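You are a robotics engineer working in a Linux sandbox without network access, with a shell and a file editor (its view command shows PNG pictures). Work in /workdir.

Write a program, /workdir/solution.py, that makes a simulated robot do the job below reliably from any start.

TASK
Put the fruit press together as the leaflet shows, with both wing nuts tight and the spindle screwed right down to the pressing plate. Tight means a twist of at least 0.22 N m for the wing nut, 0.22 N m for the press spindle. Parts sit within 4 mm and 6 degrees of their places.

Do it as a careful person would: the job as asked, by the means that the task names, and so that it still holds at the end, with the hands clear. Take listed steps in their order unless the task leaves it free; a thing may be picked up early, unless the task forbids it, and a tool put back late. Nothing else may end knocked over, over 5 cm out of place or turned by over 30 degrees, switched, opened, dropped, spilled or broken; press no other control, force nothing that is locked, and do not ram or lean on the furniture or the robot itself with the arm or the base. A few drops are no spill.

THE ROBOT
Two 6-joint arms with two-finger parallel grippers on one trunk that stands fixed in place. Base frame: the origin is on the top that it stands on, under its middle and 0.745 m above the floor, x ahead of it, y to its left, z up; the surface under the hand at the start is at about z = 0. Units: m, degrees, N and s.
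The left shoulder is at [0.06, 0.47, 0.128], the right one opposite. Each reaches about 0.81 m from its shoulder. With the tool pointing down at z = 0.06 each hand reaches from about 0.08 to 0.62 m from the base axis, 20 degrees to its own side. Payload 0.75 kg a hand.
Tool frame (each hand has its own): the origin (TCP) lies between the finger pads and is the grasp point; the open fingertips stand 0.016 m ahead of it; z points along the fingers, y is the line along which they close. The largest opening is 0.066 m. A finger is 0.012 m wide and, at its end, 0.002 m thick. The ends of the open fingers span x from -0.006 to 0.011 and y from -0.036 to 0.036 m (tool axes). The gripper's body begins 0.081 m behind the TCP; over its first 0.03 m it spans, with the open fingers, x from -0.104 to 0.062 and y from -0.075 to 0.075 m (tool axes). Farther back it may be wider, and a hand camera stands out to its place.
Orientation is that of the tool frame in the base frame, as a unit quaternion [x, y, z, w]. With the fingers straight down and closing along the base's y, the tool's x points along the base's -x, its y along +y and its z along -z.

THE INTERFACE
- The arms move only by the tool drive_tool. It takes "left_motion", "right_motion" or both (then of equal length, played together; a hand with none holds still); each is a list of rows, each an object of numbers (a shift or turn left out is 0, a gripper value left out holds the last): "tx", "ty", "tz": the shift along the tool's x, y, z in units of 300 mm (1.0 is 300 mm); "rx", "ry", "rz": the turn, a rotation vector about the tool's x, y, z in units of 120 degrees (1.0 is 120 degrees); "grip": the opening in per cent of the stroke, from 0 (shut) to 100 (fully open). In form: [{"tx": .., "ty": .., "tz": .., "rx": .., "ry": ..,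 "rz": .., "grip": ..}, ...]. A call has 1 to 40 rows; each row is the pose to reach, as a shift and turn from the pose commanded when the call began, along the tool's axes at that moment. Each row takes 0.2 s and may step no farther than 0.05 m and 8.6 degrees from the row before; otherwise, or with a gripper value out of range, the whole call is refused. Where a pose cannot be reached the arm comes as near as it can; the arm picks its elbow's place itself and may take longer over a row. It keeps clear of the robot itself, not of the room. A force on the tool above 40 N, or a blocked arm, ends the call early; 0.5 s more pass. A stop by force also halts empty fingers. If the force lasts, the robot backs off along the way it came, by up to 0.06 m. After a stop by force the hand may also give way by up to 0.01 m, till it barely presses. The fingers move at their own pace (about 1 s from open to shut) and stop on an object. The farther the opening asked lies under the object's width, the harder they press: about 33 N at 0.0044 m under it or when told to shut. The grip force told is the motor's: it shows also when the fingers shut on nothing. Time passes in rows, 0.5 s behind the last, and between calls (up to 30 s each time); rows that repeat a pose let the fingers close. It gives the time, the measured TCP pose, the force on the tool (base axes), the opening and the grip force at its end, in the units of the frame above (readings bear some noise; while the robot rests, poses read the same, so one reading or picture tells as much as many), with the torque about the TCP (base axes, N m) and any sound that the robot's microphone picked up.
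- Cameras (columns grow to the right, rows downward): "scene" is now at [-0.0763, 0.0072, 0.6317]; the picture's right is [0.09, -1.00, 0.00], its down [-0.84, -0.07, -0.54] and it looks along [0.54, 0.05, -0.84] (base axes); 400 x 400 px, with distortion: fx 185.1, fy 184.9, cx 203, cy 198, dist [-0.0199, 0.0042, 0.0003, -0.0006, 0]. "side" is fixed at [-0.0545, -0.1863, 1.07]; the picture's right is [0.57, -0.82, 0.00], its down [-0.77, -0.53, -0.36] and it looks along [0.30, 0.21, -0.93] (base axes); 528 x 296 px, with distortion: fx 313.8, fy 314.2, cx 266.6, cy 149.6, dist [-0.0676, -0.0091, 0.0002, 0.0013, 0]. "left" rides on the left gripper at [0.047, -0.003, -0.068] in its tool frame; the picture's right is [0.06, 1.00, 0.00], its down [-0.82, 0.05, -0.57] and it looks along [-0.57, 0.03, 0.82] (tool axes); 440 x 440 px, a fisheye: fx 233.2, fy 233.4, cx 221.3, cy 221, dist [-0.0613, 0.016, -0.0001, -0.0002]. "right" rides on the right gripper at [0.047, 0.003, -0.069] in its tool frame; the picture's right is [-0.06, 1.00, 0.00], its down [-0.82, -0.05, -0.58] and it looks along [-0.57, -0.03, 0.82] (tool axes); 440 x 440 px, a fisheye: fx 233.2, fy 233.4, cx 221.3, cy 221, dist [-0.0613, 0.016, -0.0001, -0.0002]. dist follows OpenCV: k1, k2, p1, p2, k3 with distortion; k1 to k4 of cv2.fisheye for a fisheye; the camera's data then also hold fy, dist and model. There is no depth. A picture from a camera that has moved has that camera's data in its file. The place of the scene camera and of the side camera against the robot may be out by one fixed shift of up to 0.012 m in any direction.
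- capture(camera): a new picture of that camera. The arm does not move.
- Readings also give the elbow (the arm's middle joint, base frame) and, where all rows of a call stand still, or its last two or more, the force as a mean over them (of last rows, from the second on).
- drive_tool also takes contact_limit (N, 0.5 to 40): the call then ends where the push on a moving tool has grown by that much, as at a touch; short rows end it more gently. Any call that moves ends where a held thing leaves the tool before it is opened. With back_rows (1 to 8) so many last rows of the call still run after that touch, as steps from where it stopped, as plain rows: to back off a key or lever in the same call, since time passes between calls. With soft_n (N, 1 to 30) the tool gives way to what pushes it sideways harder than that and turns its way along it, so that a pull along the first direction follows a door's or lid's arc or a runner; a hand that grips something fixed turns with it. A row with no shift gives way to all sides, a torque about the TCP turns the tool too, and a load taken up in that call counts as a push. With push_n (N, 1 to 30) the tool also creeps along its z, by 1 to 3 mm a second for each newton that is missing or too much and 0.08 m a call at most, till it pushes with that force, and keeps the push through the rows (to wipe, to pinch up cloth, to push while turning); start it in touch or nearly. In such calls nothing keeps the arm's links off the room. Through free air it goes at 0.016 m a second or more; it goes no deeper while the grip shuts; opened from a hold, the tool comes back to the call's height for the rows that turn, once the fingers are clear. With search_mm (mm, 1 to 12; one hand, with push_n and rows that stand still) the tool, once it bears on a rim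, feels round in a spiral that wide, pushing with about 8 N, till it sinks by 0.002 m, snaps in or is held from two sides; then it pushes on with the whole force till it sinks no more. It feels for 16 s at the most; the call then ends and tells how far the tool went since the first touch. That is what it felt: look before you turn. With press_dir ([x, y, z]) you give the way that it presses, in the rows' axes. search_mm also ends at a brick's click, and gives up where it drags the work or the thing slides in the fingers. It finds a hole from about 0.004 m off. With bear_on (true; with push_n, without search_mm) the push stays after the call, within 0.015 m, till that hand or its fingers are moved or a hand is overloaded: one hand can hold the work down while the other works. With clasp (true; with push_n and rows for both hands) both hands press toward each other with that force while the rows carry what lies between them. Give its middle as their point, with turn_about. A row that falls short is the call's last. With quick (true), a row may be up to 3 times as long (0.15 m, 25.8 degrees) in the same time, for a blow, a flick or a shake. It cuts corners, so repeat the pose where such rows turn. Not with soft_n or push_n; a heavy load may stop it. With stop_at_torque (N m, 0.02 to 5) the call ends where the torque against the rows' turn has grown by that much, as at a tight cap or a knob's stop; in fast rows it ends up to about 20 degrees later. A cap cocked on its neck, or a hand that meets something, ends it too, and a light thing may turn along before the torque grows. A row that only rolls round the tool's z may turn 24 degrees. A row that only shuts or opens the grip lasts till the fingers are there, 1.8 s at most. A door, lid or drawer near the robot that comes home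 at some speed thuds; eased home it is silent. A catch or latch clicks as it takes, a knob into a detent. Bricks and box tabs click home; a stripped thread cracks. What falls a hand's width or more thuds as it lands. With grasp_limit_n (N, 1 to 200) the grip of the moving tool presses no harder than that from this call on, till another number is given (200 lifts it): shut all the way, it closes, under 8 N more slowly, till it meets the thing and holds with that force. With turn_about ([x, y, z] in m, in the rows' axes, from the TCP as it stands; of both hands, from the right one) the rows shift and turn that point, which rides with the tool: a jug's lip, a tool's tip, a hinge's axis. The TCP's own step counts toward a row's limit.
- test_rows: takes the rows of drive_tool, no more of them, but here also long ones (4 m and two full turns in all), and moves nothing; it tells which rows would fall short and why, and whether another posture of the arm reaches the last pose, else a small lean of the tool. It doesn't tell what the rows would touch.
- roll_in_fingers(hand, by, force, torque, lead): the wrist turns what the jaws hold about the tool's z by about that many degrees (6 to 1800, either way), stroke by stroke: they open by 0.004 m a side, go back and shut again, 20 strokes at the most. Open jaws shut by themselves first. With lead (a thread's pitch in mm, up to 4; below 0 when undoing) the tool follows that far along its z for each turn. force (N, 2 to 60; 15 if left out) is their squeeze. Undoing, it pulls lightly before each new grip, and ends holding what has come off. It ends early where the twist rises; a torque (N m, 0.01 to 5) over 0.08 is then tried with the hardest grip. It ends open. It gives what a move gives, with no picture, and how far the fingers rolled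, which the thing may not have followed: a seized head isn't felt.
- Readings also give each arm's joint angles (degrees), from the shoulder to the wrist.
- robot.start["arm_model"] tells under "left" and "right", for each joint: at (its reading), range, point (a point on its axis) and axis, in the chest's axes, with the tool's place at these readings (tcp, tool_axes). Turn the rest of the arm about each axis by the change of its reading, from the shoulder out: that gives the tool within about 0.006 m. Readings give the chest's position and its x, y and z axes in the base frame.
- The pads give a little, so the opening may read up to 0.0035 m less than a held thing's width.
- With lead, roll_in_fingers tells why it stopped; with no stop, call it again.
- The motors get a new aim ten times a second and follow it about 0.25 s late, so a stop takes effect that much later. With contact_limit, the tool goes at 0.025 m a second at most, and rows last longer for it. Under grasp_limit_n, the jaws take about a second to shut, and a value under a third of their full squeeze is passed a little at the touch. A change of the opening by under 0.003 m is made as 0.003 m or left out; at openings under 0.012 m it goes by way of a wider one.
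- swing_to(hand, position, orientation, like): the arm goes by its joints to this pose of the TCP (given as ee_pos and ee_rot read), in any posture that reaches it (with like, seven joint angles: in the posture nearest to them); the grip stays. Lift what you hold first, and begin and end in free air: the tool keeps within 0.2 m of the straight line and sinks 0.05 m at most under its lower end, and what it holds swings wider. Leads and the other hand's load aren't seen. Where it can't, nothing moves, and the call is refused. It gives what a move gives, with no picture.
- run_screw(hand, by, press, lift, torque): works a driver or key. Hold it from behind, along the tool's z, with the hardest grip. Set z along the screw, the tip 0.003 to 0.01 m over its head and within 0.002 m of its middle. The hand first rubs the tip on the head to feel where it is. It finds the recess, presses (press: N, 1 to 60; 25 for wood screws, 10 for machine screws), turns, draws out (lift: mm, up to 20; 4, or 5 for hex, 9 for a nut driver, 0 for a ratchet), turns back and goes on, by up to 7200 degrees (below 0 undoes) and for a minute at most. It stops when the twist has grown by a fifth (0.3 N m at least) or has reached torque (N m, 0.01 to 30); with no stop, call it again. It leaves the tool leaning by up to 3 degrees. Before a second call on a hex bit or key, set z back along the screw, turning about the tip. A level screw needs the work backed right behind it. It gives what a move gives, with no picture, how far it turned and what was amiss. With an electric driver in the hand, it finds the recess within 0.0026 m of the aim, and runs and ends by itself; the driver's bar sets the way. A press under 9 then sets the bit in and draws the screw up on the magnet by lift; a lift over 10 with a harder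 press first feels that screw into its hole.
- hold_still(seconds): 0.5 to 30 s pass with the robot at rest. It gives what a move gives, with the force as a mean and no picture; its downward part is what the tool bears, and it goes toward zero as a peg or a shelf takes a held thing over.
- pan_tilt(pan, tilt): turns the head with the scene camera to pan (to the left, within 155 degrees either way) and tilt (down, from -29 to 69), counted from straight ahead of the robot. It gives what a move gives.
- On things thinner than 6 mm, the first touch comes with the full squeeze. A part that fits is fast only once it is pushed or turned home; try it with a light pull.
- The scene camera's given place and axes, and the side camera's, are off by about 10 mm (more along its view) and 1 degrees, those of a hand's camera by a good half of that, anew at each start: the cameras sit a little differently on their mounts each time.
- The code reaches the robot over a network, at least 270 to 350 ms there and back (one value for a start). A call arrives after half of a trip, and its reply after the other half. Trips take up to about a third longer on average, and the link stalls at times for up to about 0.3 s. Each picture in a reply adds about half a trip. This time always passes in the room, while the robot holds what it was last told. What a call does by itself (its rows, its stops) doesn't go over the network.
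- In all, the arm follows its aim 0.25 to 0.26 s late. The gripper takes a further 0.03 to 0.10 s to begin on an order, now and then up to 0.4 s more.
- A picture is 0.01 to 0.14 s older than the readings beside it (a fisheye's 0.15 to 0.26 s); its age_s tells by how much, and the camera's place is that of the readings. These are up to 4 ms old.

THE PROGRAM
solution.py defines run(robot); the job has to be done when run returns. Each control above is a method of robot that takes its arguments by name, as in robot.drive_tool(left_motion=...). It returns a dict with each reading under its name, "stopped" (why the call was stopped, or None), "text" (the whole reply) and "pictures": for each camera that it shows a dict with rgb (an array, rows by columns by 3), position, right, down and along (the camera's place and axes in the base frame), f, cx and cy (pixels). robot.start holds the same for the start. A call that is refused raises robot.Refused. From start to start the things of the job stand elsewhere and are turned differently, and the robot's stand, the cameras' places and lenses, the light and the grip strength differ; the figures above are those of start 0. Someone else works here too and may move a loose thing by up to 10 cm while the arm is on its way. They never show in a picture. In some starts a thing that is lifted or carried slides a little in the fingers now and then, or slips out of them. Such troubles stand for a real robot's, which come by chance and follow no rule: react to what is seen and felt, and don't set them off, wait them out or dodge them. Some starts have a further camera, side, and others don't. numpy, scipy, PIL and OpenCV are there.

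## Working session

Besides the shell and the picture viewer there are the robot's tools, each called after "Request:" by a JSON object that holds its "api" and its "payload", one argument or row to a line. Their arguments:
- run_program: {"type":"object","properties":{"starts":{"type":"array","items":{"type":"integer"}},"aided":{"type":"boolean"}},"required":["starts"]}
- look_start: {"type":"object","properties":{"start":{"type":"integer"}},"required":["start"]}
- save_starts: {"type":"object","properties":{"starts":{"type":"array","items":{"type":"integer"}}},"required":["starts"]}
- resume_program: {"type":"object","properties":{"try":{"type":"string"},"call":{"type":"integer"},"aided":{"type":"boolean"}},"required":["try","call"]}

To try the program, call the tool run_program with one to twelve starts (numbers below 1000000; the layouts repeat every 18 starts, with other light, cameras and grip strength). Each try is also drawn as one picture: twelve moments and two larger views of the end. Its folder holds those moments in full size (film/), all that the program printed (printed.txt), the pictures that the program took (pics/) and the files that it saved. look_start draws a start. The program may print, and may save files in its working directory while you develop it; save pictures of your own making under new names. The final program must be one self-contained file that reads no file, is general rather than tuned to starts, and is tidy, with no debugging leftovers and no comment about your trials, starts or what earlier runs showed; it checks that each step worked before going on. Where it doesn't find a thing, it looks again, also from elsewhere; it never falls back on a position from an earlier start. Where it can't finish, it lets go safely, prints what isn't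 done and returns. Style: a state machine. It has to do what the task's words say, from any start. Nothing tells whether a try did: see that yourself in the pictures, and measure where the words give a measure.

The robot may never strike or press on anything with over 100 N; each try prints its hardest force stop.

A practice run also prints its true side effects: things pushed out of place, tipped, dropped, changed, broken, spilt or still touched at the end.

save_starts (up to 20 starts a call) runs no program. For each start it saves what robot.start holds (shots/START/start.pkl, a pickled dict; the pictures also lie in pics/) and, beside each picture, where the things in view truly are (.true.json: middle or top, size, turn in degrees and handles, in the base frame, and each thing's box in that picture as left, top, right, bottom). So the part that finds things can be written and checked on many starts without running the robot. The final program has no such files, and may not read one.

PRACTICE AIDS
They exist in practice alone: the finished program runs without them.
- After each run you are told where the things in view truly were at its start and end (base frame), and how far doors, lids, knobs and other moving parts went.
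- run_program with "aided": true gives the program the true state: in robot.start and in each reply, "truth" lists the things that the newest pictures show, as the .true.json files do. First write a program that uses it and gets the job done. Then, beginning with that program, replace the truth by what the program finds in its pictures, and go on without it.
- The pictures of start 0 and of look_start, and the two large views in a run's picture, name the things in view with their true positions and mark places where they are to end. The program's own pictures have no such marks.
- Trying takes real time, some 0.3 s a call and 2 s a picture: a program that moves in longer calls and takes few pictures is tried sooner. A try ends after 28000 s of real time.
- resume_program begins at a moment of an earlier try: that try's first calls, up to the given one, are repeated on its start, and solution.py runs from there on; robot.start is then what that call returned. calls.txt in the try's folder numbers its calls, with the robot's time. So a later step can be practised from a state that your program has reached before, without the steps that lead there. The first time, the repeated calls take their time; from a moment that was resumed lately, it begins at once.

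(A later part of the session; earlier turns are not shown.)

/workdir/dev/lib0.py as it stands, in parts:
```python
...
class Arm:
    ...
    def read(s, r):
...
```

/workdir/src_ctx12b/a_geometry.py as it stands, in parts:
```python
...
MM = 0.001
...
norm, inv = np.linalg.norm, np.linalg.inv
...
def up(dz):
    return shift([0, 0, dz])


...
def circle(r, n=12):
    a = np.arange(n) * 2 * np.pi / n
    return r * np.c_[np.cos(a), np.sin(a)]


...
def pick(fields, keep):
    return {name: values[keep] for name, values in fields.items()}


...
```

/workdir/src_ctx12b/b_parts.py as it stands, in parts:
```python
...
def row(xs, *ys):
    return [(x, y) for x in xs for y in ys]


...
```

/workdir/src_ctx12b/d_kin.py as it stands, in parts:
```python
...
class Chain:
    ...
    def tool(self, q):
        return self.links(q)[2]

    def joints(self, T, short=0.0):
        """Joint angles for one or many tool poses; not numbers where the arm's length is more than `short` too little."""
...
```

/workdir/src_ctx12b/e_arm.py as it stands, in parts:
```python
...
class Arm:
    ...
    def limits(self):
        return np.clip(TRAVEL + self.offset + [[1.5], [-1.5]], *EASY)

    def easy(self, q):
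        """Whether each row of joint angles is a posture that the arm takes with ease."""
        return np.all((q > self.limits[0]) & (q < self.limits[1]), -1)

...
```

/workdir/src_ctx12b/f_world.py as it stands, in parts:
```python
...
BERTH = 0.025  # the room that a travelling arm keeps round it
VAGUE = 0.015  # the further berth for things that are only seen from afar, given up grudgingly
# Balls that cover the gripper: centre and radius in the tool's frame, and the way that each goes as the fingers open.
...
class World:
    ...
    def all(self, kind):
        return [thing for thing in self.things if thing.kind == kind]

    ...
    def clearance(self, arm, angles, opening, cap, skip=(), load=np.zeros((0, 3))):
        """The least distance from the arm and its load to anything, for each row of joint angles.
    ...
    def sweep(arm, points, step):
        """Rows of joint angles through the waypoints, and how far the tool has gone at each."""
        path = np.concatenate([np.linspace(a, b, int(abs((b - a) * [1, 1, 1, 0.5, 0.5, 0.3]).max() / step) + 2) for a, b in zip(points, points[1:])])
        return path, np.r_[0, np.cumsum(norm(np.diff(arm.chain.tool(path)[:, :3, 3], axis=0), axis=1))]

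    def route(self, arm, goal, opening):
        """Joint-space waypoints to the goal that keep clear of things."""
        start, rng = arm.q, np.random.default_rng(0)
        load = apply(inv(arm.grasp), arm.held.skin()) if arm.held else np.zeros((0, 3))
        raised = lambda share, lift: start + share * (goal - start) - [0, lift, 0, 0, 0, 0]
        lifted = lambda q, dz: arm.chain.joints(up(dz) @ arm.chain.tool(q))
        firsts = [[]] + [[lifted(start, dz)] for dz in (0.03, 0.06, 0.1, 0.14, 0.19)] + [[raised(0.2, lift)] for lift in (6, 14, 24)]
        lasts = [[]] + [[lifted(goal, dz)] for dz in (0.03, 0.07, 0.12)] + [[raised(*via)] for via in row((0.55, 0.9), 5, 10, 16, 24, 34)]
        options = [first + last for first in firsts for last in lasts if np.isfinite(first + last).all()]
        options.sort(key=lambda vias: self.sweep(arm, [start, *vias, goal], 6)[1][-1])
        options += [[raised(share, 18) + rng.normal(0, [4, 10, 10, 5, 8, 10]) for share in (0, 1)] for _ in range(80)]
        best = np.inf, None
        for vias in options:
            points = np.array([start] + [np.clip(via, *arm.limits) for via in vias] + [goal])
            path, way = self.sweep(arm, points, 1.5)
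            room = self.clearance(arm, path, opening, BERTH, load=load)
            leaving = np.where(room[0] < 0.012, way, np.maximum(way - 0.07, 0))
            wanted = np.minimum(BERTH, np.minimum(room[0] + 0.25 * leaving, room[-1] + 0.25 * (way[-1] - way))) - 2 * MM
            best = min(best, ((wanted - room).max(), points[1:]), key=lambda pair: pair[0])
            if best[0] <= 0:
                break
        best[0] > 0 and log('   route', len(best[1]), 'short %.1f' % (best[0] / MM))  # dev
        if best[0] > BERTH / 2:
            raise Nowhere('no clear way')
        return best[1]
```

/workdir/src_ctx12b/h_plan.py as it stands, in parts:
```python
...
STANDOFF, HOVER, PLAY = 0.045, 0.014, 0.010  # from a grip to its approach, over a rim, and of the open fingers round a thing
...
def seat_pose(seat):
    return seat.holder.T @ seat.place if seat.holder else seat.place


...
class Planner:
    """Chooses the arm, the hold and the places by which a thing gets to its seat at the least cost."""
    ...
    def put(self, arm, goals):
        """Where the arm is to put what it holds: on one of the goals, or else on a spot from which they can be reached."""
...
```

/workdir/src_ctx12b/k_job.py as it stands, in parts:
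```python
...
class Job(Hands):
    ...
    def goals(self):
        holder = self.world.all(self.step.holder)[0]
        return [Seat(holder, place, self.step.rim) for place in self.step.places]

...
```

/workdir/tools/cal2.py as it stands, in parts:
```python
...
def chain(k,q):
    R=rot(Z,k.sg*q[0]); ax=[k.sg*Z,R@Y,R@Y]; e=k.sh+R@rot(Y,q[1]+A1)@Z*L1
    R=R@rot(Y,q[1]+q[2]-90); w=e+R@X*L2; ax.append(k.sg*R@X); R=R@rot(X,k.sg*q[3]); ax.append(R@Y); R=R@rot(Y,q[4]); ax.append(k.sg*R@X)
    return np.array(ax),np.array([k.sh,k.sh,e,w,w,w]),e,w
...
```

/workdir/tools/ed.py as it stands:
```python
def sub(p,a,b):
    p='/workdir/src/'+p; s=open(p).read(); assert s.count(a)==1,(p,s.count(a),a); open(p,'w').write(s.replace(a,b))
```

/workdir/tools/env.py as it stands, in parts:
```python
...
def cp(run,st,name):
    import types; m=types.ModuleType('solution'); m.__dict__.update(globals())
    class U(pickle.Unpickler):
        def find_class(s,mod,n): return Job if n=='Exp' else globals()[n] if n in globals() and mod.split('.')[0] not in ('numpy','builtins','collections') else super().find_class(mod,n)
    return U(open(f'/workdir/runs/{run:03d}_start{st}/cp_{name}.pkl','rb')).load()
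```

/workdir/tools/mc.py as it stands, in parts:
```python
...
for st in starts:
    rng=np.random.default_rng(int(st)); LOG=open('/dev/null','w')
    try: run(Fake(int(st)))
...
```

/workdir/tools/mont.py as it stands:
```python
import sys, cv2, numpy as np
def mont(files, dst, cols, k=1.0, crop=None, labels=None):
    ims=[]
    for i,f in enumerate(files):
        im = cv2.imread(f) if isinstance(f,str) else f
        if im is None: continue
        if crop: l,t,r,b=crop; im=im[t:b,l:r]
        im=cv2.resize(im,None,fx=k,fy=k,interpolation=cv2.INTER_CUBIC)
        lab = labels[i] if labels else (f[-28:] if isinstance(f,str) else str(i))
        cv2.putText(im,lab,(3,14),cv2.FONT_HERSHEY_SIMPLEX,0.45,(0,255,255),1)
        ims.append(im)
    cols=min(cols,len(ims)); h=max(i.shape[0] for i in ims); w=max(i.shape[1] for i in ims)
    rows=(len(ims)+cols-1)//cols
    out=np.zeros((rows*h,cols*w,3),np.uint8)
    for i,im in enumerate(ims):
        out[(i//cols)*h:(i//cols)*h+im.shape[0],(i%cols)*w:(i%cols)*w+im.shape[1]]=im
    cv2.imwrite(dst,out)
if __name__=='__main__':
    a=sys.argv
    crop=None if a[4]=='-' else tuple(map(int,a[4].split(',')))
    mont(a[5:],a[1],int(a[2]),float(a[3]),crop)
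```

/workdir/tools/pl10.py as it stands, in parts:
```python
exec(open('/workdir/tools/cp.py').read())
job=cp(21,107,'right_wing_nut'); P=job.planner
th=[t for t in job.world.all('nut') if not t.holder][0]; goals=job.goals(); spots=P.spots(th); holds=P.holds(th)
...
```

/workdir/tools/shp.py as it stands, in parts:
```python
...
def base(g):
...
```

View /workdir/v/a.png

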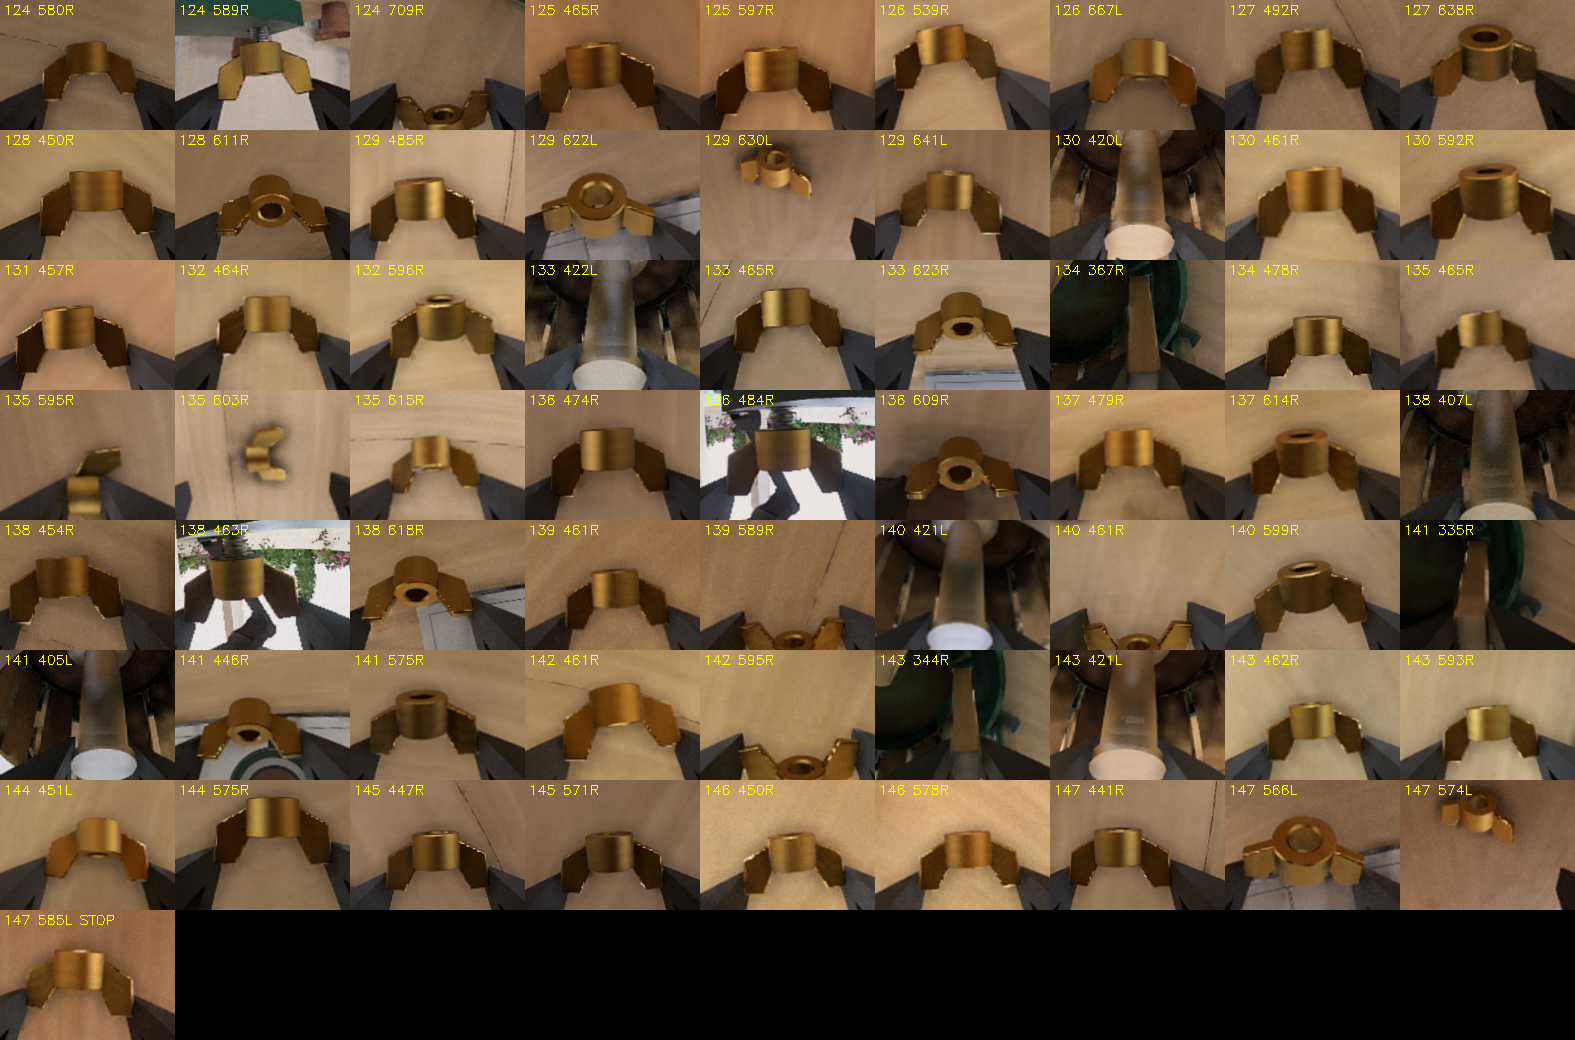

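```bash
cd /workdir && cat tools/cp.py; cat tools/env.py; cat tools/dry.py | head -70; sed -n 1,22p src/b_parts.py
```

```text
exec(open('/workdir/tools/env.py').read())
class U(pickle.Unpickler):
    def find_class(s,m,n): return Job if n=="Exp" else globals()[n] if n in globals() and not m.startswith(('numpy','builtins','copyreg')) else super().find_class(m,n)
def cp(run,st,name):
    job=U(open(f'/workdir/runs/{run:03d}_start{st}/cp_{name}.pkl','rb')).load()
    for t in job.world.things: t.fallen=getattr(t,'fallen',False); t.shape=SHAPES.get(t.kind)
    return job
import sys,os,time,pickle,glob
os.environ['OMP_NUM_THREADS']='1'; os.environ['OPENBLAS_NUM_THREADS']='1'
sys.path.insert(0,'/workdir/tools')
from mont import mont
for _f in sorted(glob.glob('/workdir/src/[a-z]_*.py')): exec(compile(open(_f).read(),_f,'exec'))
np.set_printoptions(precision=2,suppress=True,linewidth=200)
def load(run,st=None,name='shots'):
    return pickle.load(open(glob.glob(f'/workdir/runs/{run:03d}_start{"*" if st is None else st}/{name}.pkl')[0],'rb'))
def draw(v,objs,k=3,crop=None,size=None,raw=False):
    im=np.uint8(np.clip(255*np.clip(v.img*[1,.85,.7]*.62,0,9)**.7,0,255))[...,::-1]; im=cv2.resize(im,None,fx=k,fy=k,interpolation=cv2.INTER_CUBIC); U=[]
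    for m,T in objs:
        E=outline(m,v,inv(v.T)@T,spacing=.03/k); u=v.see(apply(T,E['P'])); ok=sample(v.valid,u)>.5; U.append(u[ok])
        for p,sl in zip((u[ok]+.5)*k-.5,E['rim'][ok]):
            if not raw: cv2.circle(im,tuple(int(a*8) for a in p),7,(0,0,255) if sl else (255,128,0),-1,cv2.LINE_AA,3)
    if size:
        c=(U[0].min(0)+U[0].max(0))/2 if len(U[0]) else (220,150); l,t=np.clip(np.array(c)-np.array(size)/2,0,np.array(v.img.shape[1::-1])-size); crop=(l,t,l+size[0],t+size[1])
    if crop: l,t,r,b=crop; im=im[int(t*k):int(t*k)+int((b-t)*k),int(l*k):int(l*k)+int((r-l)*k)]
    return im
def ray(v,uv):
    from scipy.optimize import least_squares
    r=least_squares(lambda x:v.project(np.r_[x,1])-uv,[0,0]).x; return v.T[:3,:3]@unit(np.r_[r,1])
def on_z(v,uv,z):
    d=ray(v,uv); return v.T[:3,3]+d*(z-v.T[2,3])/d[2]
exec(open('/workdir/dev/devhead.py').read())
def cp(run,st,name):
    import types; m=types.ModuleType('solution'); m.__dict__.update(globals())
    class U(pickle.Unpickler):
        def find_class(s,mod,n): return Job if n=='Exp' else globals()[n] if n in globals() and mod.split('.')[0] not in ('numpy','builtins','collections') else super().find_class(mod,n)
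    return U(open(f'/workdir/runs/{run:03d}_start{st}/cp_{name}.pkl','rb')).load()
"""dry.py starts... : whole job against an ideal robot with perfect sight; shows plans and coding errors."""
exec(open('/workdir/tools/fake.py').read())
import io,json
def calibrate(s,b): return placed(b[0,3],b[1,3],heading(b[:3,0]),b[2,3]),1
def fit(v,sh,T,*a,**k): return T,.7,100
def fit_mount(p,m,o): return m,1
def gauge(v,b): return b.T,.7
_s=search
def search(v,kind,c,span,step,yaws=(0,),*a,**k): return _s(v,kind,c,span,step,yaws,*a,**k) if not v.fisheye else (.9,placed(*c,yaws[len(yaws)//2]))
Chain.slack=lambda s,q:(np.zeros(6),np.zeros(6))
class V:
    fisheye=True; dev=0
    def __init__(s,T): s.T=T
Arm.look=lambda s:V(s.T@s.mount)
def keep_fit(*a,**k): pass
def detect(s,view,thing,centre,span):
    if thing.kind in('nut','spindle') and not getattr(thing,'put',0):
        thing.put=1
        for _ in range(999):
            xy=rng.uniform([.4,-.35],[.55,.03]) if thing.kind=='nut' else s.world.all('block')[0].T[:2,3]+rng.uniform(-.11,.11,2) if s.world.all('block') else rng.uniform([.4,-.4],[.55,-.3])
            T=placed(*xy,rng.uniform(0,360))@PARTS[thing.kind].rests[0]
            if s.world.distance(apply(T,thing.skin()),.1,[thing]).min()>(.03 if thing.kind=='nut' else .001) and xy[0]<.57: break
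        thing.T=T
    return True
Eyes.detect=detect
_take,_screw,_grip,_swivel,_tighten=Hands.take,Hands.screw,Arm.grip,Arm.swivel,Hands.tighten
G={}
def take(s,t,h): G['w']=h.width-.001; _take(s,t,h)
def screw(s,t): G['w']=PARTS[t.kind].thread.grip.width; G['t']=t; return _screw(s,t)
def grip(s,o): _grip(s,o or G['w'])
def swivel(s,*a,**k): _swivel(s,*a,**k); t=G['t']; return t.T[2,3]-PARTS[t.kind].thread.end*MM<.001
def press(s,T,shake=0): s.follow(s.straight(T),free=False)
Hands.take,Hands.screw,Arm.grip,Arm.swivel,Hands.tighten=take,screw,grip,swivel,lambda *a:_tighten(*a) or .4
def checkpoint(*a): pass
def verify(s,t,arm=None): t.seen=True; return t.T
Hands.verify=verify
for st in sys.argv[1:]:
    rng=np.random.default_rng(int(st)); LOG=open(f'/workdir/v/dry{st}.txt','w')
    r=Fake(int(st)); t=time.time(); run(r); print(st,'calls',r.n,'clock %.0f'%r.r['clock'],'cpu %.0f'%(time.time()-t),flush=True)

# --------------------------------------------------------------------- parts
# Sizes in millimetres. Each part's origin is under its middle as it stands in the finished press.

SOCKET_RING, SOCKET_FLOOR, SOCKET_TOP = 60.5, 26.5, 43.0
POST, POST_TOP, STUD_TOP = 105.0, 150.0, 173.0
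STAVE_LENGTH, PLATE_HEIGHT, BEAM_HEIGHT, BLOCK_HEIGHT = 95.0, 112.5, 12.0, 34.5
HOOP_SEAT, PLATE_FLOOR = 110.5, 26.0
SLOTS = [shift([x * MM, 0, 0.012]) for x in range(-100, 101, 40)]


def base_solids():
    outer, inner = rect(17.9, 30.7), rect(10.7, 24.1)
    socket = loft([(outer, 21), (outer, SOCKET_TOP), (inner, SOCKET_TOP), (inner, 21)]) + [SOCKET_RING, 0, 0]
    solids = [('dish', lathe([(0, 13), (84.5, 13), (90, 40.2), (85.7, 40.2), (81, 22), (0, 22)], 60)),
              ('dish', apply(turn(Y, -90), rod(6.9, 84, 110, 12)) + [0, 0, 18.5])]
    solids += [('dish', apply(turn(Z, 30 * k), socket)) for k in range(12)]
    for y in (POST, -POST):
        solids += [('steel', rod(7.4, 21, POST_TOP, 16) + [0, y, 0]), ('steel', rod(4.1, POST_TOP - 1, STUD_TOP, 16) + [0, y, 0]),
                   ('dish', prism(rect(27.8, 35), 13, 22.5) + [0, y - 4 * np.sign(y), 0])]
    return solids
```

```bash
cd /workdir && for d in runs/020_* runs/022_*; do echo -n "${d#runs/}: "; grep -h "PICK nut\|PUT nut" $d/log.txt | sed -E 's/PICK nut \[ *([-0-9.]+) +([-0-9.]+).*detours [A-Za-z]+ (l|r).*lean ([-0-9]+).*/\3(\1,\2|\4)/; s/PUT nut cost [-0-9.]+ (goal|spot) \[ *([-0-9.]+) +([-0-9.]+).*/->\1(\2,\3) /' | sed -E 's/\.[0-9]+//g' | tr -d '\n'; echo; done
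```

```text
020_start48: r(488,-215.|78)->goal(320,52) r(417,-264|-90)->goal(319,-157) 
020_start49: r(502,-158|78)->goal(322,156) r(375,-161|-90)->goal(322,-53) 
020_start50: r(501,-102|-90)->goal(320,158) r(449,-46|90)->goal(320,-51) 
020_start51: r(501,-110|35)->goal(315,104) r(447,-190|90)->goal(313,-105) 
020_start52: r(313,-140|66)->goal(262,156) r(244,-125|-90)r(236,-201|90)r(238,-204|78)->goal(264,-53) 
020_start53: r(479.,-221|78)->goal(322,52) r(542,-173|78)->goal(322,-157) 
020_start54: r(468,-165|78)->goal(322,153) l(530,-16|57)->goal(323,-56) 
020_start55: r(411,-150|78)->goal(318.,157) r(480,-145|78)->goal(319,-52) 
020_start56: r(435,-221|78)->goal(268,5) r(464,-328|-90)->goal(267,-204) 
020_start57: r(424,-195|78)r(357,-246|78)->goal(319,153) 
020_start58: r(461,-165|78)->goal(315,52) r(469,-256|90)->goal(315,-157) 
020_start59: r(435,-233|78)->goal(315,50) r(439,-349|-90)->goal(313,-159) 
022_start112: r(461,-165|78)->goal(314,52) r(469,-255|90)r(476,-255|20)->goal(316,-157) 
022_start113: r(434,-232|78)->goal(314,50) r(439,-349|-90)->goal(313,-159) 
022_start114: r(463,-178|78)->goal(328,46) r(491,-108|90)r(521,-14|66)r(510,-4|-60)->goal(325,-163) 
022_start115: r(423,-109|78)->goal(313,155) r(500,-105|90)->goal(316,-53) 
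022_start116: r(454,-336|78)->goal(318,53) r(424,-217|-90)->goal(317,-156) 
022_start117: r(459,-208|78)->goal(321,56) r(508,-39|-90)->spot(149.,-150.) r(136,-149|-38)r(151,-153|-90)r(176,-137|35)->goal(321,-153) 
022_start118: r(511,-204|78)->goal(310,56) r(426,-271|-90)->goal(311,-153) 
022_start119: r(523,-207|78)->goal(318.,58) r(457,-221|90)->goal(319,-151) 
022_start120: r(488,-214|78)->goal(320,52) r(419,-263|-90)->goal(319,-157) 
022_start121: r(504,-159|78)->goal(323,156) r(377,-160|-90)->goal(323,-53) 
022_start122: r(501,-102|-90)l(537,-33|-48)l(538,-33|57)r(450,-47|90)->goal(320,157) r(554,-26|90)->spot(312,-304) r(322,-300|57)->goal(320,-52) 
022_start123: r(501,-110|35)->goal(315,105) r(448,-189|78)->goal(314,-104) 
```

```bash
cd /workdir && cat > tools/rt.py <<'E'
"""rt.py : routes of the nut carries of run 022 from its checkpoints, seen from above (press in the middle)."""
exec(open('/workdir/tools/env.py').read())
LOG=open('/dev/null','w')
im=np.full((900,900,3),255,np.uint8); px=lambda p:(int(450-p[1]*1500),int(450-p[0]*1500))
for r in (.055,.09,.14): cv2.circle(im,(450,450),int(r*1500),(0,150,0),1)
for st in range(112,124):
  for name in ('left_wing_nut','right_wing_nut'):
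    job=cp(22,st,name); job.planner=Planner(job.world,job.arms)
    loose=[t for t in job.world.all('nut') if all(t is not s.thing for s in job.steps)]
    thing,hold=job.planner.pick(loose,job.goals(),0); arm=hold.arm
    arm.read=arm.chain.joints(up(.03)@thing.T@hold.T)-arm.offset
    arm.held,arm.grasp,arm.width,arm.opening=thing,hold.T,hold.width,hold.width
    seat=job.planner.put(arm,job.goals()); goal=arm.chain.joints(up(seat.rim+HOVER)@seat_pose(seat)@arm.grasp)
    t=time.time(); vias=job.world.route(arm,goal,arm.opening); t=time.time()-t
    path,way=job.world.sweep(arm,[arm.q,*vias],1.)
    T=arm.chain.tool(path); P=(T@inv(arm.grasp))[:,:3,3]-job.base.T[:3,3]; r=norm(P[:,:2],axis=1)
    eff=np.array([max(d/.035,a/7.2) for d,a in map(gap,T,T[1:])])*.2
    print(st,name[:5],arm.hand,'vias',len(vias)-1,'len %.2f time %.1f  least r %.0f  s within 95: %.1f  130: %.1f  top %.0f cpu %.1f'%(way[-1],eff.sum(),r.min()/MM,eff[r[1:]<.095].sum(),eff[r[1:]<.13].sum(),P[:,2].max()/MM,t))
    cv2.polylines(im,[np.array([px(p) for p in P])],False,(0,0,255) if name[0]=='l' else (255,0,0),1,cv2.LINE_AA)
cv2.imwrite('/workdir/v/a.png',im)
E
python tools/rt.py
```

```text
112 left_ right vias 2 len 0.38 time 4.1  least r 40  s within 95: 2.5  130: 3.2  top 232 cpu 0.1
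112 right right vias 2 len 0.37 time 5.8  least r 105  s within 95: 0.0  130: 0.4  top 223 cpu 0.3
113 left_ right vias 2 len 0.41 time 5.1  least r 41  s within 95: 3.0  130: 3.8  top 210 cpu 0.1
113 right right vias 1 len 0.33 time 4.5  least r 105  s within 95: 0.0  130: 1.3  top 230 cpu 0.1
114 left_ right vias 2 len 0.37 time 4.4  least r 44  s within 95: 2.8  130: 3.5  top 209 cpu 0.1
114 right right vias 1 len 0.37 time 3.1  least r 105  s within 95: 0.0  130: 2.6  top 255 cpu 0.3
115 left_ right vias 2 len 0.41 time 5.1  least r 32  s within 95: 3.3  130: 4.2  top 220 cpu 0.2
115 right right vias 2 len 0.29 time 3.9  least r 105  s within 95: 0.0  130: 1.2  top 217 cpu 0.1
116 left_ right vias 2 len 0.48 time 3.5  least r 71  s within 95: 1.2  130: 1.8  top 221 cpu 0.1
116 right right vias 2 len 0.32 time 4.0  least r 105  s within 95: 0.0  130: 1.9  top 232 cpu 0.2
117 left_ right vias 2 len 0.41 time 4.9  least r 46  s within 95: 2.9  130: 3.7  top 211 cpu 0.1
117 right right vias 2 len 0.64 time 9.7  least r 14  s within 95: 4.6  130: 6.3  top 212 cpu 0.6
118 left_ right vias 2 len 0.44 time 6.0  least r 59  s within 95: 3.0  130: 4.0  top 211 cpu 0.1
118 right right vias 1 len 0.30 time 4.9  least r 105  s within 95: 0.0  130: 2.0  top 235 cpu 0.1
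119 left_ right vias 2 len 0.41 time 3.2  least r 77  s within 95: 1.1  130: 1.7  top 203 cpu 0.1
119 right right vias 2 len 0.35 time 6.6  least r 105  s within 95: 0.0  130: 0.5  top 247 cpu 0.3
120 left_ right vias 2 len 0.43 time 5.8  least r 53  s within 95: 3.1  130: 4.1  top 211 cpu 0.1
120 right right vias 2 len 0.29 time 3.4  least r 105  s within 95: 0.0  130: 1.3  top 226 cpu 0.1
121 left_ right vias 2 len 0.50 time 3.2  least r 78  s within 95: 0.7  130: 1.2  top 212 cpu 0.1
121 right right vias 2 len 0.34 time 3.4  least r 105  s within 95: 0.0  130: 1.1  top 218 cpu 0.2
122 left_ right vias 2 len 0.47 time 7.5  least r 85  s within 95: 1.5  130: 3.0  top 268 cpu 0.1
122 right right vias 2 len 0.75 time 4.3  least r 48  s within 95: 1.1  130: 1.7  top 280 cpu 0.5
123 left_ right vias 2 len 0.38 time 2.2  least r 84  s within 95: 0.6  130: 1.2  top 225 cpu 0.1
123 right right vias 2 len 0.31 time 6.3  least r 105  s within 95: 0.0  130: 0.5  top 231 cpu 0.2
```

View /workdir/v/a.png

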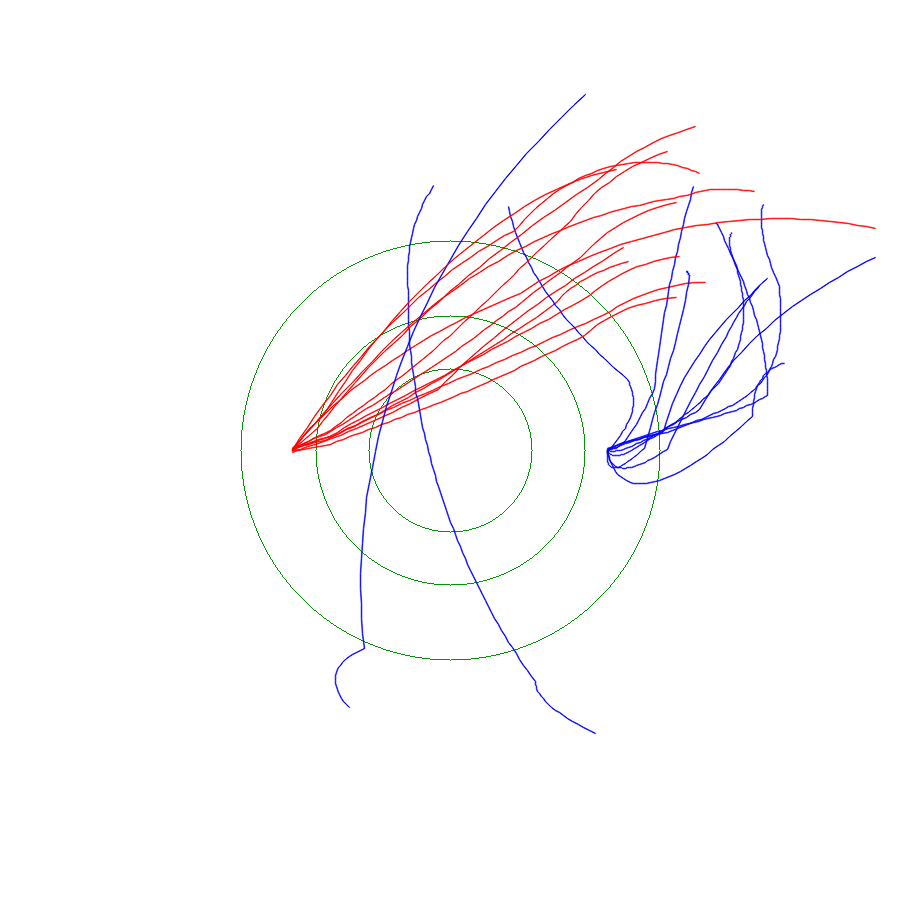

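```bash
cd /workdir && cat tools/ed.py && cat src/d_kin.py | sed -n 1,90p
```

```text
def sub(p,a,b):
    p='/workdir/src/'+p; s=open(p).read(); assert s.count(a)==1,(p,s.count(a),a); open(p,'w').write(s.replace(a,b))

# ---------------------------------------------------------------------- arms

UPPER_ARM, UPPER_ARM_SET, FOREARM, HAND = 0.30587, 11.23, 0.300, 0.1997
TOOL_AXES = np.array([[0, 0, 1.0], [0, 1, 0], [-1, 0, 0]])
TRAVEL = np.array([[-175, -104, 2, -175, -105, -175], [175, 70, 178, 175, 126, 175]], float)  # of the motors
EASY = np.array([[-150, -95, 14, -104, 12, -180], [150, 67, 170, 104, 126, 180]], float)  # the true joint angles that are used
MOUNTS = {'left': shift([0.0467, -0.0029, -0.0671]) @ turn([-28.06, -26.44, 83.61]),
          'right': shift([0.0470, 0.0028, -0.0690]) @ turn([-26.89, -28.52, 90.23])}


class Setback(Exception):
    """A step did not work out and has to be tried anew."""


class Nowhere(Setback):
    """There is no place or way for the arm, which has not moved."""


def spin(axis, deg):
    c, s = np.cos(np.radians(deg)), np.sin(np.radians(deg))
    i, j = (axis + 1) % 3, (axis + 2) % 3
    R = np.zeros(np.shape(deg) + (3, 3))
    R[..., axis, axis], R[..., i, i], R[..., j, j], R[..., j, i], R[..., i, j] = 1, c, c, s, -s
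    return R


class Chain:
    """The kinematics of one arm; the left one mirrors the right."""

    def __init__(self, hand):
        self.sign = -1 if hand == 'left' else 1
        self.shoulder = np.array([0.06, -0.47 * self.sign, 0.128])

    def links(self, q):
        """Elbow, wrist and tool pose for one or many rows of joint angles."""
        q = np.moveaxis(np.asarray(q, float), -1, 0)
        R = spin(2, self.sign * q[0])
        elbow = self.shoulder + UPPER_ARM * (R @ spin(1, q[1] + UPPER_ARM_SET))[..., 2]
        R = R @ spin(1, q[1] + q[2] - 90)
        wrist = elbow + FOREARM * R[..., 0]
        R = R @ spin(0, self.sign * q[3]) @ spin(1, q[4]) @ spin(0, self.sign * q[5])
        T = np.zeros(q.shape[1:] + (4, 4))
        T[..., :3, :3], T[..., :3, 3], T[..., 3, 3] = R @ TOOL_AXES, wrist + HAND * R[..., 0], 1
        return elbow, wrist, T

    def tool(self, q):
        return self.links(q)[2]

    def joints(self, T, short=0.0):
        """Joint angles for one or many tool poses; not numbers where the arm's length is more than `short` too little."""
        atan = lambda y, x: np.degrees(np.arctan2(y, x))
        acos = lambda c: np.degrees(np.arccos(np.where(abs(c) <= 1 + 1e-9, np.clip(c, -1, 1), np.nan)))
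        x, y, z = np.moveaxis(T[..., :3, 3] - HAND * T[..., :3, 2] - self.shoulder, -1, 0)
        far = np.sqrt(x * x + y * y + z * z)
        d = np.clip(UPPER_ARM + FOREARM - 0.1 * MM, far - short, far)
        bend = acos((d * d - UPPER_ARM ** 2 - FOREARM ** 2) / (2 * UPPER_ARM * FOREARM))
        lean = acos(z / far) - acos((UPPER_ARM ** 2 + d * d - FOREARM ** 2) / (2 * UPPER_ARM * d))
        W = spin(1, 90 - lean - bend) @ spin(2, -atan(y, x)) @ T[..., :3, :3] @ TOOL_AXES.T
        roll, twist = atan(W[..., 1, 0], -W[..., 2, 0]), atan(W[..., 0, 1], W[..., 0, 2])
        q = np.stack([atan(y, x), lean - UPPER_ARM_SET, bend + UPPER_ARM_SET, roll, acos(W[..., 0, 0]), twist], -1)
        return q * [self.sign, 1, 1, self.sign, 1, self.sign]

    def slack(self, q):
        """How far each joint sags under the arm's weight, and half the dead band that its friction gives it."""
        elbow, wrist, T = self.links(q + 1e-3 * np.eye(7, 6))
        heights = np.array([elbow[:, 2], wrist[:, 2], T[:, 2, 3] - wrist[:, 2]])
        upper, fore, hand = np.degrees(heights[:, :6] - heights[:, 6:]) / 1e-3
        sag = [0, 0.73, 0, 0, 0, 0] * upper + [0, 2.17, 1.75, 0, 0, 0] * fore + [0, 0.96, 0, 3.25, 1.92, 0] * hand
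        return sag, [0.33, 0.13, 0.43, 0.08, 0.09, 0.29] + [0, 1.11, 0, 0, 0, 0] * abs(fore) + [0, 0, 0, 0.8, 0.8, 0] * abs(hand)

    def jacobian(self, q):
        """Metres of the tool's shift and degrees of its turn, in base axes, for each degree of each joint."""
        T = self.tool(q)
        moved = self.tool(q + 1e-3 * np.eye(6))
        return np.array([np.r_[U[:3, 3] - T[:3, 3], rotvec(U @ inv(T))] for U in moved]).T / 1e-3


def read_pose(reply, hand):
    return pose(Rotation.from_quat(reply[hand + '_ee_rot']).as_matrix(), reply[hand + '_ee_pos'])


def read_joints(reply, hand, chain):
    """The motors' angles, made finer by the pose that is read beside them."""
    q = np.delete(np.array(reply[hand + '_joint angles'], float), 2)
    T = read_pose(reply, hand)
    miss = np.r_[T[:3, 3] - chain.tool(q)[:3, 3], rotvec(T @ inv(chain.tool(q)))]
    weight = np.array([1 / 6e-5] * 3 + [1 / 0.04] * 3)
    J = chain.jacobian(q) * weight[:, None]
    return q + np.linalg.solve(J.T @ J + np.eye(6) / 0.03 ** 2, J.T @ (miss * weight))
```

```bash
cd /workdir && python - <<'E'
import sys; sys.path.insert(0,'tools')
from ed import sub
sub('f_world.py',"""VAGUE = 0.015 ""","""DETOURS = 0.17, 0.14, 0.115  # how far from the press's axis a nut is carried, the first that the arm can do: none can be got out of it
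VAGUE = 0.015 """)
sub('f_world.py',"""    def route(self, arm, goal, opening):""","""    def detours(self, arm, ways):
        \"\"\"Those of the ways that can be bent so that the load goes round the press and not over it.\"\"\"
        for radius, points in row(DETOURS, *ways):
            T = arm.chain.tool(self.sweep(arm, points, 2)[0])
            off = (T @ inv(arm.grasp) - self.all('base')[0].T)[:, :2, 3]
            out, way = norm(off, axis=1), np.r_[0, np.cumsum(norm(np.diff(off, axis=0), axis=1))]
            wanted = np.minimum(radius, np.minimum(out[0] + way, out[-1] + way[-1] - way))
            T[:, :2, 3] += off * np.maximum(wanted / out - 1, 0)[:, None]
            path = arm.chain.joints(T)
            if np.all(arm.easy(path) & (path[:, 2] > 22)) and abs(np.diff(path, axis=0)).max() < 20:
                yield path

    def route(self, arm, goal, opening):""")
sub('f_world.py',"""        best = np.inf, None
        for vias in options:
            points = np.array([start] + [np.clip(via, *arm.limits) for via in vias] + [goal])
            path, way""","""        ways = [np.array([start] + [np.clip(via, *arm.limits) for via in vias] + [goal]) for vias in options]
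        best = np.inf, None
        for points in chain(self.detours(arm, ways[:-80]) if arm.held and arm.held.kind == 'nut' else [], ways):
            path, way""")
E
sed -n 1,24p src/a_geometry.py; grep -n "def row" -A4 src/a_geometry.py; grep -n "\bchain\b" src/*.py | grep -v "\.chain\b" | head
```

```text
"""Puts the fruit press together: staves, hoop, pressing plate, beam, wing nuts and spindle, in the leaflet's order.

Things are found by laying models of their edges on the pictures. The arms are calibrated on the press's base, every part is
looked at in the fingers and again in its place, and the screws are tightened by feel. The state machine is `Job`, at the end.
"""
import copy
from collections import namedtuple
from contextlib import suppress

import cv2
import numpy as np
from scipy.spatial import ConvexHull
from scipy.spatial.transform import Rotation

# ------------------------------------------------------------------ geometry
# Poses are 4 x 4 matrices; lengths are in metres and angles in degrees.

MM = 0.001
X, Y, Z = np.eye(3)
norm, inv = np.linalg.norm, np.linalg.inv


def unit(v):
    return np.asarray(v, float) / norm(v)
src/d_kin.py:83:def read_joints(reply, hand, chain):
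src/d_kin.py:87:    miss = np.r_[T[:3, 3] - chain.tool(q)[:3, 3], rotvec(T @ inv(chain.tool(q)))]
src/d_kin.py:89:    J = chain.jacobian(q) * weight[:, None]
src/f_world.py:164:        for points in chain(self.detours(arm, ways[:-80]) if arm.held and arm.held.kind == 'nut' else [], ways):
```

```bash
cd /workdir && grep -n "def row" -B1 -A4 src/*.py; python - <<'E'
import sys; sys.path.insert(0,'tools')
from ed import sub
sub('a_geometry.py',"import copy\n","import copy\nimport itertools\n")
sub('f_world.py',"in chain(self.detours","in itertools.chain(self.detours")
sub('f_world.py',"row(DETOURS, *ways)","itertools.product(DETOURS, ways)")
E
python tools/rt.py
```

```text
src/b_parts.py-56-
src/b_parts.py:57:def row(xs, *ys):
src/b_parts.py-58-    return [(x, y) for x in xs for y in ys]
src/b_parts.py-59-
src/b_parts.py-60-
src/b_parts.py-61-# How things look on the table: (colour, weight, height, points); a negative weight marks where the colour ends.
112 left_ right vias 2 len 0.38 time 4.1  least r 40  s within 95: 2.5  130: 3.2  top 232 cpu 0.3
112 right right vias 45 len 0.37 time 5.8  least r 105  s within 95: 0.0  130: 0.3  top 223 cpu 0.5
113 left_ right vias 48 len 1.11 time 8.1  least r 105  s within 95: 0.0  130: 0.6  top 454 cpu 0.1
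113 right right vias 26 len 0.33 time 4.5  least r 105  s within 95: 0.0  130: 1.2  top 230 cpu 0.1
114 left_ right vias 46 len 0.99 time 7.2  least r 101  s within 95: 0.0  130: 6.2  top 456 cpu 0.1
114 right right vias 33 len 0.39 time 3.2  least r 105  s within 95: 0.0  130: 0.6  top 224 cpu 0.3
115 left_ right vias 2 len 0.41 time 5.1  least r 32  s within 95: 3.3  130: 4.2  top 220 cpu 0.3
115 right right vias 29 len 0.30 time 3.9  least r 105  s within 95: 0.0  130: 1.0  top 217 cpu 0.1
116 left_ right vias 35 len 0.53 time 3.5  least r 105  s within 95: 0.0  130: 1.8  top 221 cpu 0.3
116 right right vias 25 len 0.30 time 3.5  least r 105  s within 95: 0.0  130: 1.4  top 232 cpu 0.2
117 left_ right vias 47 len 1.15 time 8.2  least r 105  s within 95: 0.0  130: 0.6  top 460 cpu 0.1
117 right right vias 63 len 0.81 time 10.4  least r 112  s within 95: 0.0  130: 7.0  top 254 cpu 1.5
118 left_ right vias 52 len 1.13 time 9.0  least r 105  s within 95: 0.0  130: 1.0  top 459 cpu 0.1
118 right right vias 25 len 0.31 time 4.9  least r 105  s within 95: 0.0  130: 1.8  top 235 cpu 0.2
119 left_ right vias 27 len 0.44 time 3.2  least r 105  s within 95: 0.0  130: 1.7  top 203 cpu 0.4
119 right right vias 50 len 0.38 time 7.1  least r 105  s within 95: 0.0  130: 0.3  top 257 cpu 0.8
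120 left_ right vias 51 len 1.18 time 9.0  least r 105  s within 95: 0.0  130: 0.6  top 459 cpu 0.1
120 right right vias 26 len 0.30 time 3.4  least r 105  s within 95: 0.0  130: 1.1  top 226 cpu 0.2
121 left_ right vias 2 len 0.50 time 3.2  least r 78  s within 95: 0.7  130: 1.2  top 212 cpu 0.2
121 right right vias 31 len 0.32 time 3.3  least r 105  s within 95: 0.0  130: 0.5  top 218 cpu 0.3
122 left_ right vias 2 len 0.47 time 7.5  least r 85  s within 95: 1.5  130: 3.0  top 268 cpu 0.3
122 right right vias 2 len 0.75 time 4.3  least r 48  s within 95: 1.1  130: 1.7  top 280 cpu 1.0
123 left_ right vias 20 len 0.40 time 2.3  least r 105  s within 95: 0.0  130: 1.3  top 225 cpu 0.2
123 right right vias 43 len 0.32 time 6.3  least r 105  s within 95: 0.0  130: 0.4  top 231 cpu 0.4
```

View /workdir/v/a.png

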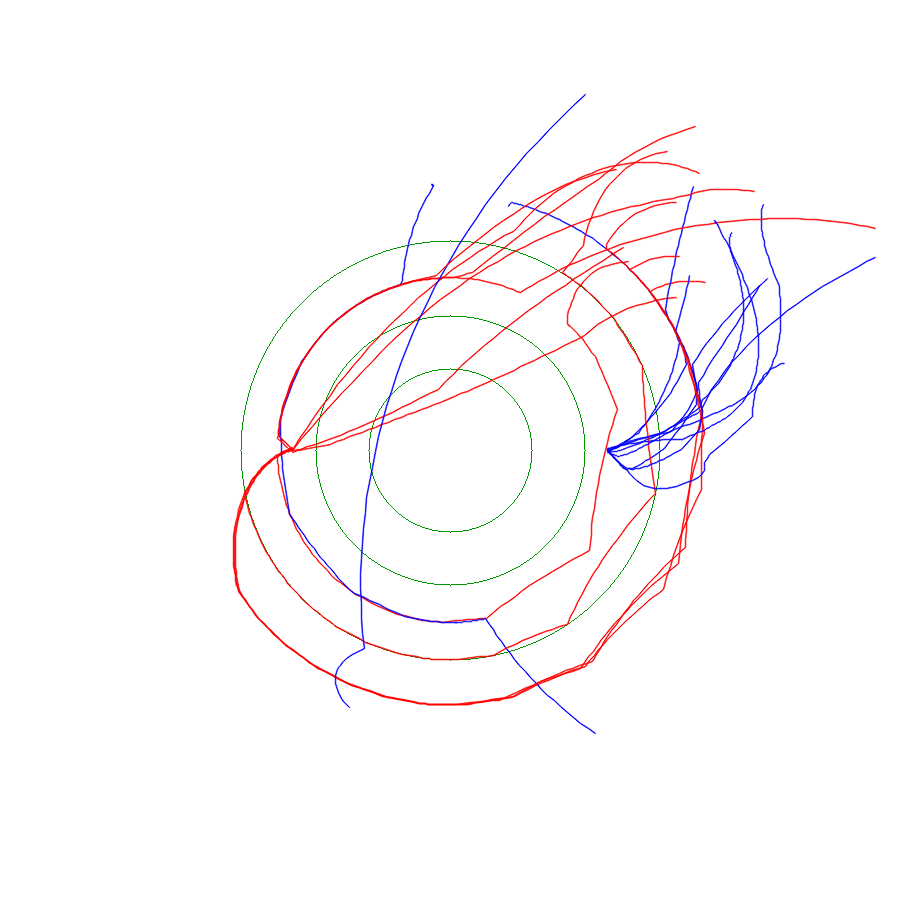

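```bash
cd /workdir && cp src_ctx12b/f_world.py src/f_world.py && cp src_ctx12b/a_geometry.py src/a_geometry.py && python - <<'E'
import sys; sys.path.insert(0,'tools')
from ed import sub
sub('f_world.py',"""    def route(self, arm, goal, opening):""","""    def skirting(self, arm, vias, goal):
        \"\"\"Waypoints by which a nut goes round the press and low over the table, for it cannot be got out if it falls in.\"\"\"
        rng, axis = np.random.default_rng(0), self.all('base')[0].T[:2, 3]
        direct = self.sweep(arm, [arm.q, *vias, goal], 1)[0]
        middle, spread = direct[np.linspace(0, len(direct) - 1, 6).astype(int)], np.outer([0, 1, 1, 1, 1, 0], [8, 8, 14, 25, 20, 15])
        for _ in range(12):
            points = middle + spread * rng.normal(size=(120, 6, 6))
            points[:, 1:-1] = np.clip(points[:, 1:-1], np.maximum(arm.limits[0], [-999, -999, 25, -999, 20, -999]), arm.limits[1])
            path = np.concatenate([np.linspace(points[:, k], points[:, k + 1], 5, False, axis=1) for k in range(5)] + [points[:, -1:]], 1)
            P = (arm.chain.tool(path) @ inv(arm.grasp))[..., :3, 3]
            time = np.maximum(norm(np.diff(P, axis=1), axis=2) / 0.035, abs(np.diff(path, axis=1)).max(2) / 8)
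            out = norm(P[:, 1:, :2] - axis, axis=2)
            risk = np.interp(out, [0.1, 0.17], [1, 0.1]) + np.interp(P[:, 1:, 2], [0.2, 0.45], [0, 0.5])
            room = self.clearance(arm, path, arm.opening, BERTH)
            cost = (time * (risk + 0.2 * (BERTH - room[:, 1:]) / MM)).sum(1)
            best = points[np.argsort(cost)[:12]]
            middle, spread = best.mean(0), 0.5 * spread + 0.5 * best.std(0)
        return [list(points[1:-1]) for points in best]

    def route(self, arm, goal, opening):""")
sub('f_world.py',"""        best = np.inf, None
        for vias in options:""","""        if arm.held and arm.held.kind == 'nut':
            options = self.skirting(arm, [raised(0.2, 14), raised(0.9, 10)], goal) + options
        best = np.inf, None
        for vias in options:""")
E
python tools/rt.py
```

```text
112 left_ right vias 4 len 0.69 time 5.2  least r 105  s within 95: 0.0  130: 0.3  top 224 cpu 0.7
112 right right vias 4 len 0.63 time 6.7  least r 105  s within 95: 0.0  130: 0.3  top 203 cpu 0.7
113 left_ right vias 4 len 0.76 time 5.8  least r 105  s within 95: 0.0  130: 0.2  top 228 cpu 1.0
113 right right vias 4 len 0.43 time 4.4  least r 105  s within 95: 0.0  130: 0.2  top 206 cpu 0.7
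114 left_ right vias 4 len 0.74 time 5.2  least r 105  s within 95: 0.0  130: 0.2  top 237 cpu 0.8
114 right right vias 4 len 0.42 time 3.4  least r 105  s within 95: 0.0  130: 0.3  top 197 cpu 1.1
115 left_ right vias 4 len 0.72 time 5.8  least r 105  s within 95: 0.0  130: 0.3  top 215 cpu 0.9
115 right right vias 4 len 0.37 time 4.2  least r 105  s within 95: 0.0  130: 0.2  top 198 cpu 0.7
116 left_ right vias 4 len 0.76 time 5.4  least r 105  s within 95: 0.0  130: 0.2  top 204 cpu 1.0
116 right right vias 4 len 0.38 time 3.6  least r 105  s within 95: 0.0  130: 0.2  top 205 cpu 0.8
117 left_ right vias 4 len 0.79 time 6.2  least r 105  s within 95: 0.0  130: 0.2  top 224 cpu 0.9
117 right right vias 4 len 1.18 time 10.4  least r 160  s within 95: 0.0  130: 0.0  top 228 cpu 1.2
118 left_ right vias 4 len 0.78 time 6.8  least r 105  s within 95: 0.0  130: 0.2  top 212 cpu 0.9
118 right right vias 4 len 0.43 time 5.1  least r 105  s within 95: 0.0  130: 0.2  top 201 cpu 0.6
119 left_ right vias 4 len 0.59 time 4.8  least r 105  s within 95: 0.0  130: 0.3  top 220 cpu 0.8
119 right right vias 4 len 0.80 time 7.4  least r 105  s within 95: 0.0  130: 0.2  top 212 cpu 0.8
120 left_ right vias 4 len 0.73 time 6.1  least r 105  s within 95: 0.0  130: 0.2  top 228 cpu 0.8
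120 right right vias 4 len 0.37 time 3.2  least r 105  s within 95: 0.0  130: 0.2  top 206 cpu 0.6
121 left_ right vias 4 len 0.63 time 4.9  least r 105  s within 95: 0.0  130: 0.4  top 231 cpu 0.7
121 right right vias 4 len 0.32 time 3.1  least r 105  s within 95: 0.0  130: 0.2  top 193 cpu 0.7
122 left_ right vias 4 len 0.63 time 8.4  least r 105  s within 95: 0.0  130: 0.4  top 267 cpu 1.2
122 right right vias 4 len 0.85 time 5.3  least r 149  s within 95: 0.0  130: 0.0  top 254 cpu 1.2
123 left_ right vias 4 len 0.50 time 3.6  least r 105  s within 95: 0.0  130: 0.4  top 225 cpu 1.0
123 right right vias 4 len 0.64 time 8.1  least r 105  s within 95: 0.0  130: 0.3  top 213 cpu 0.7
```

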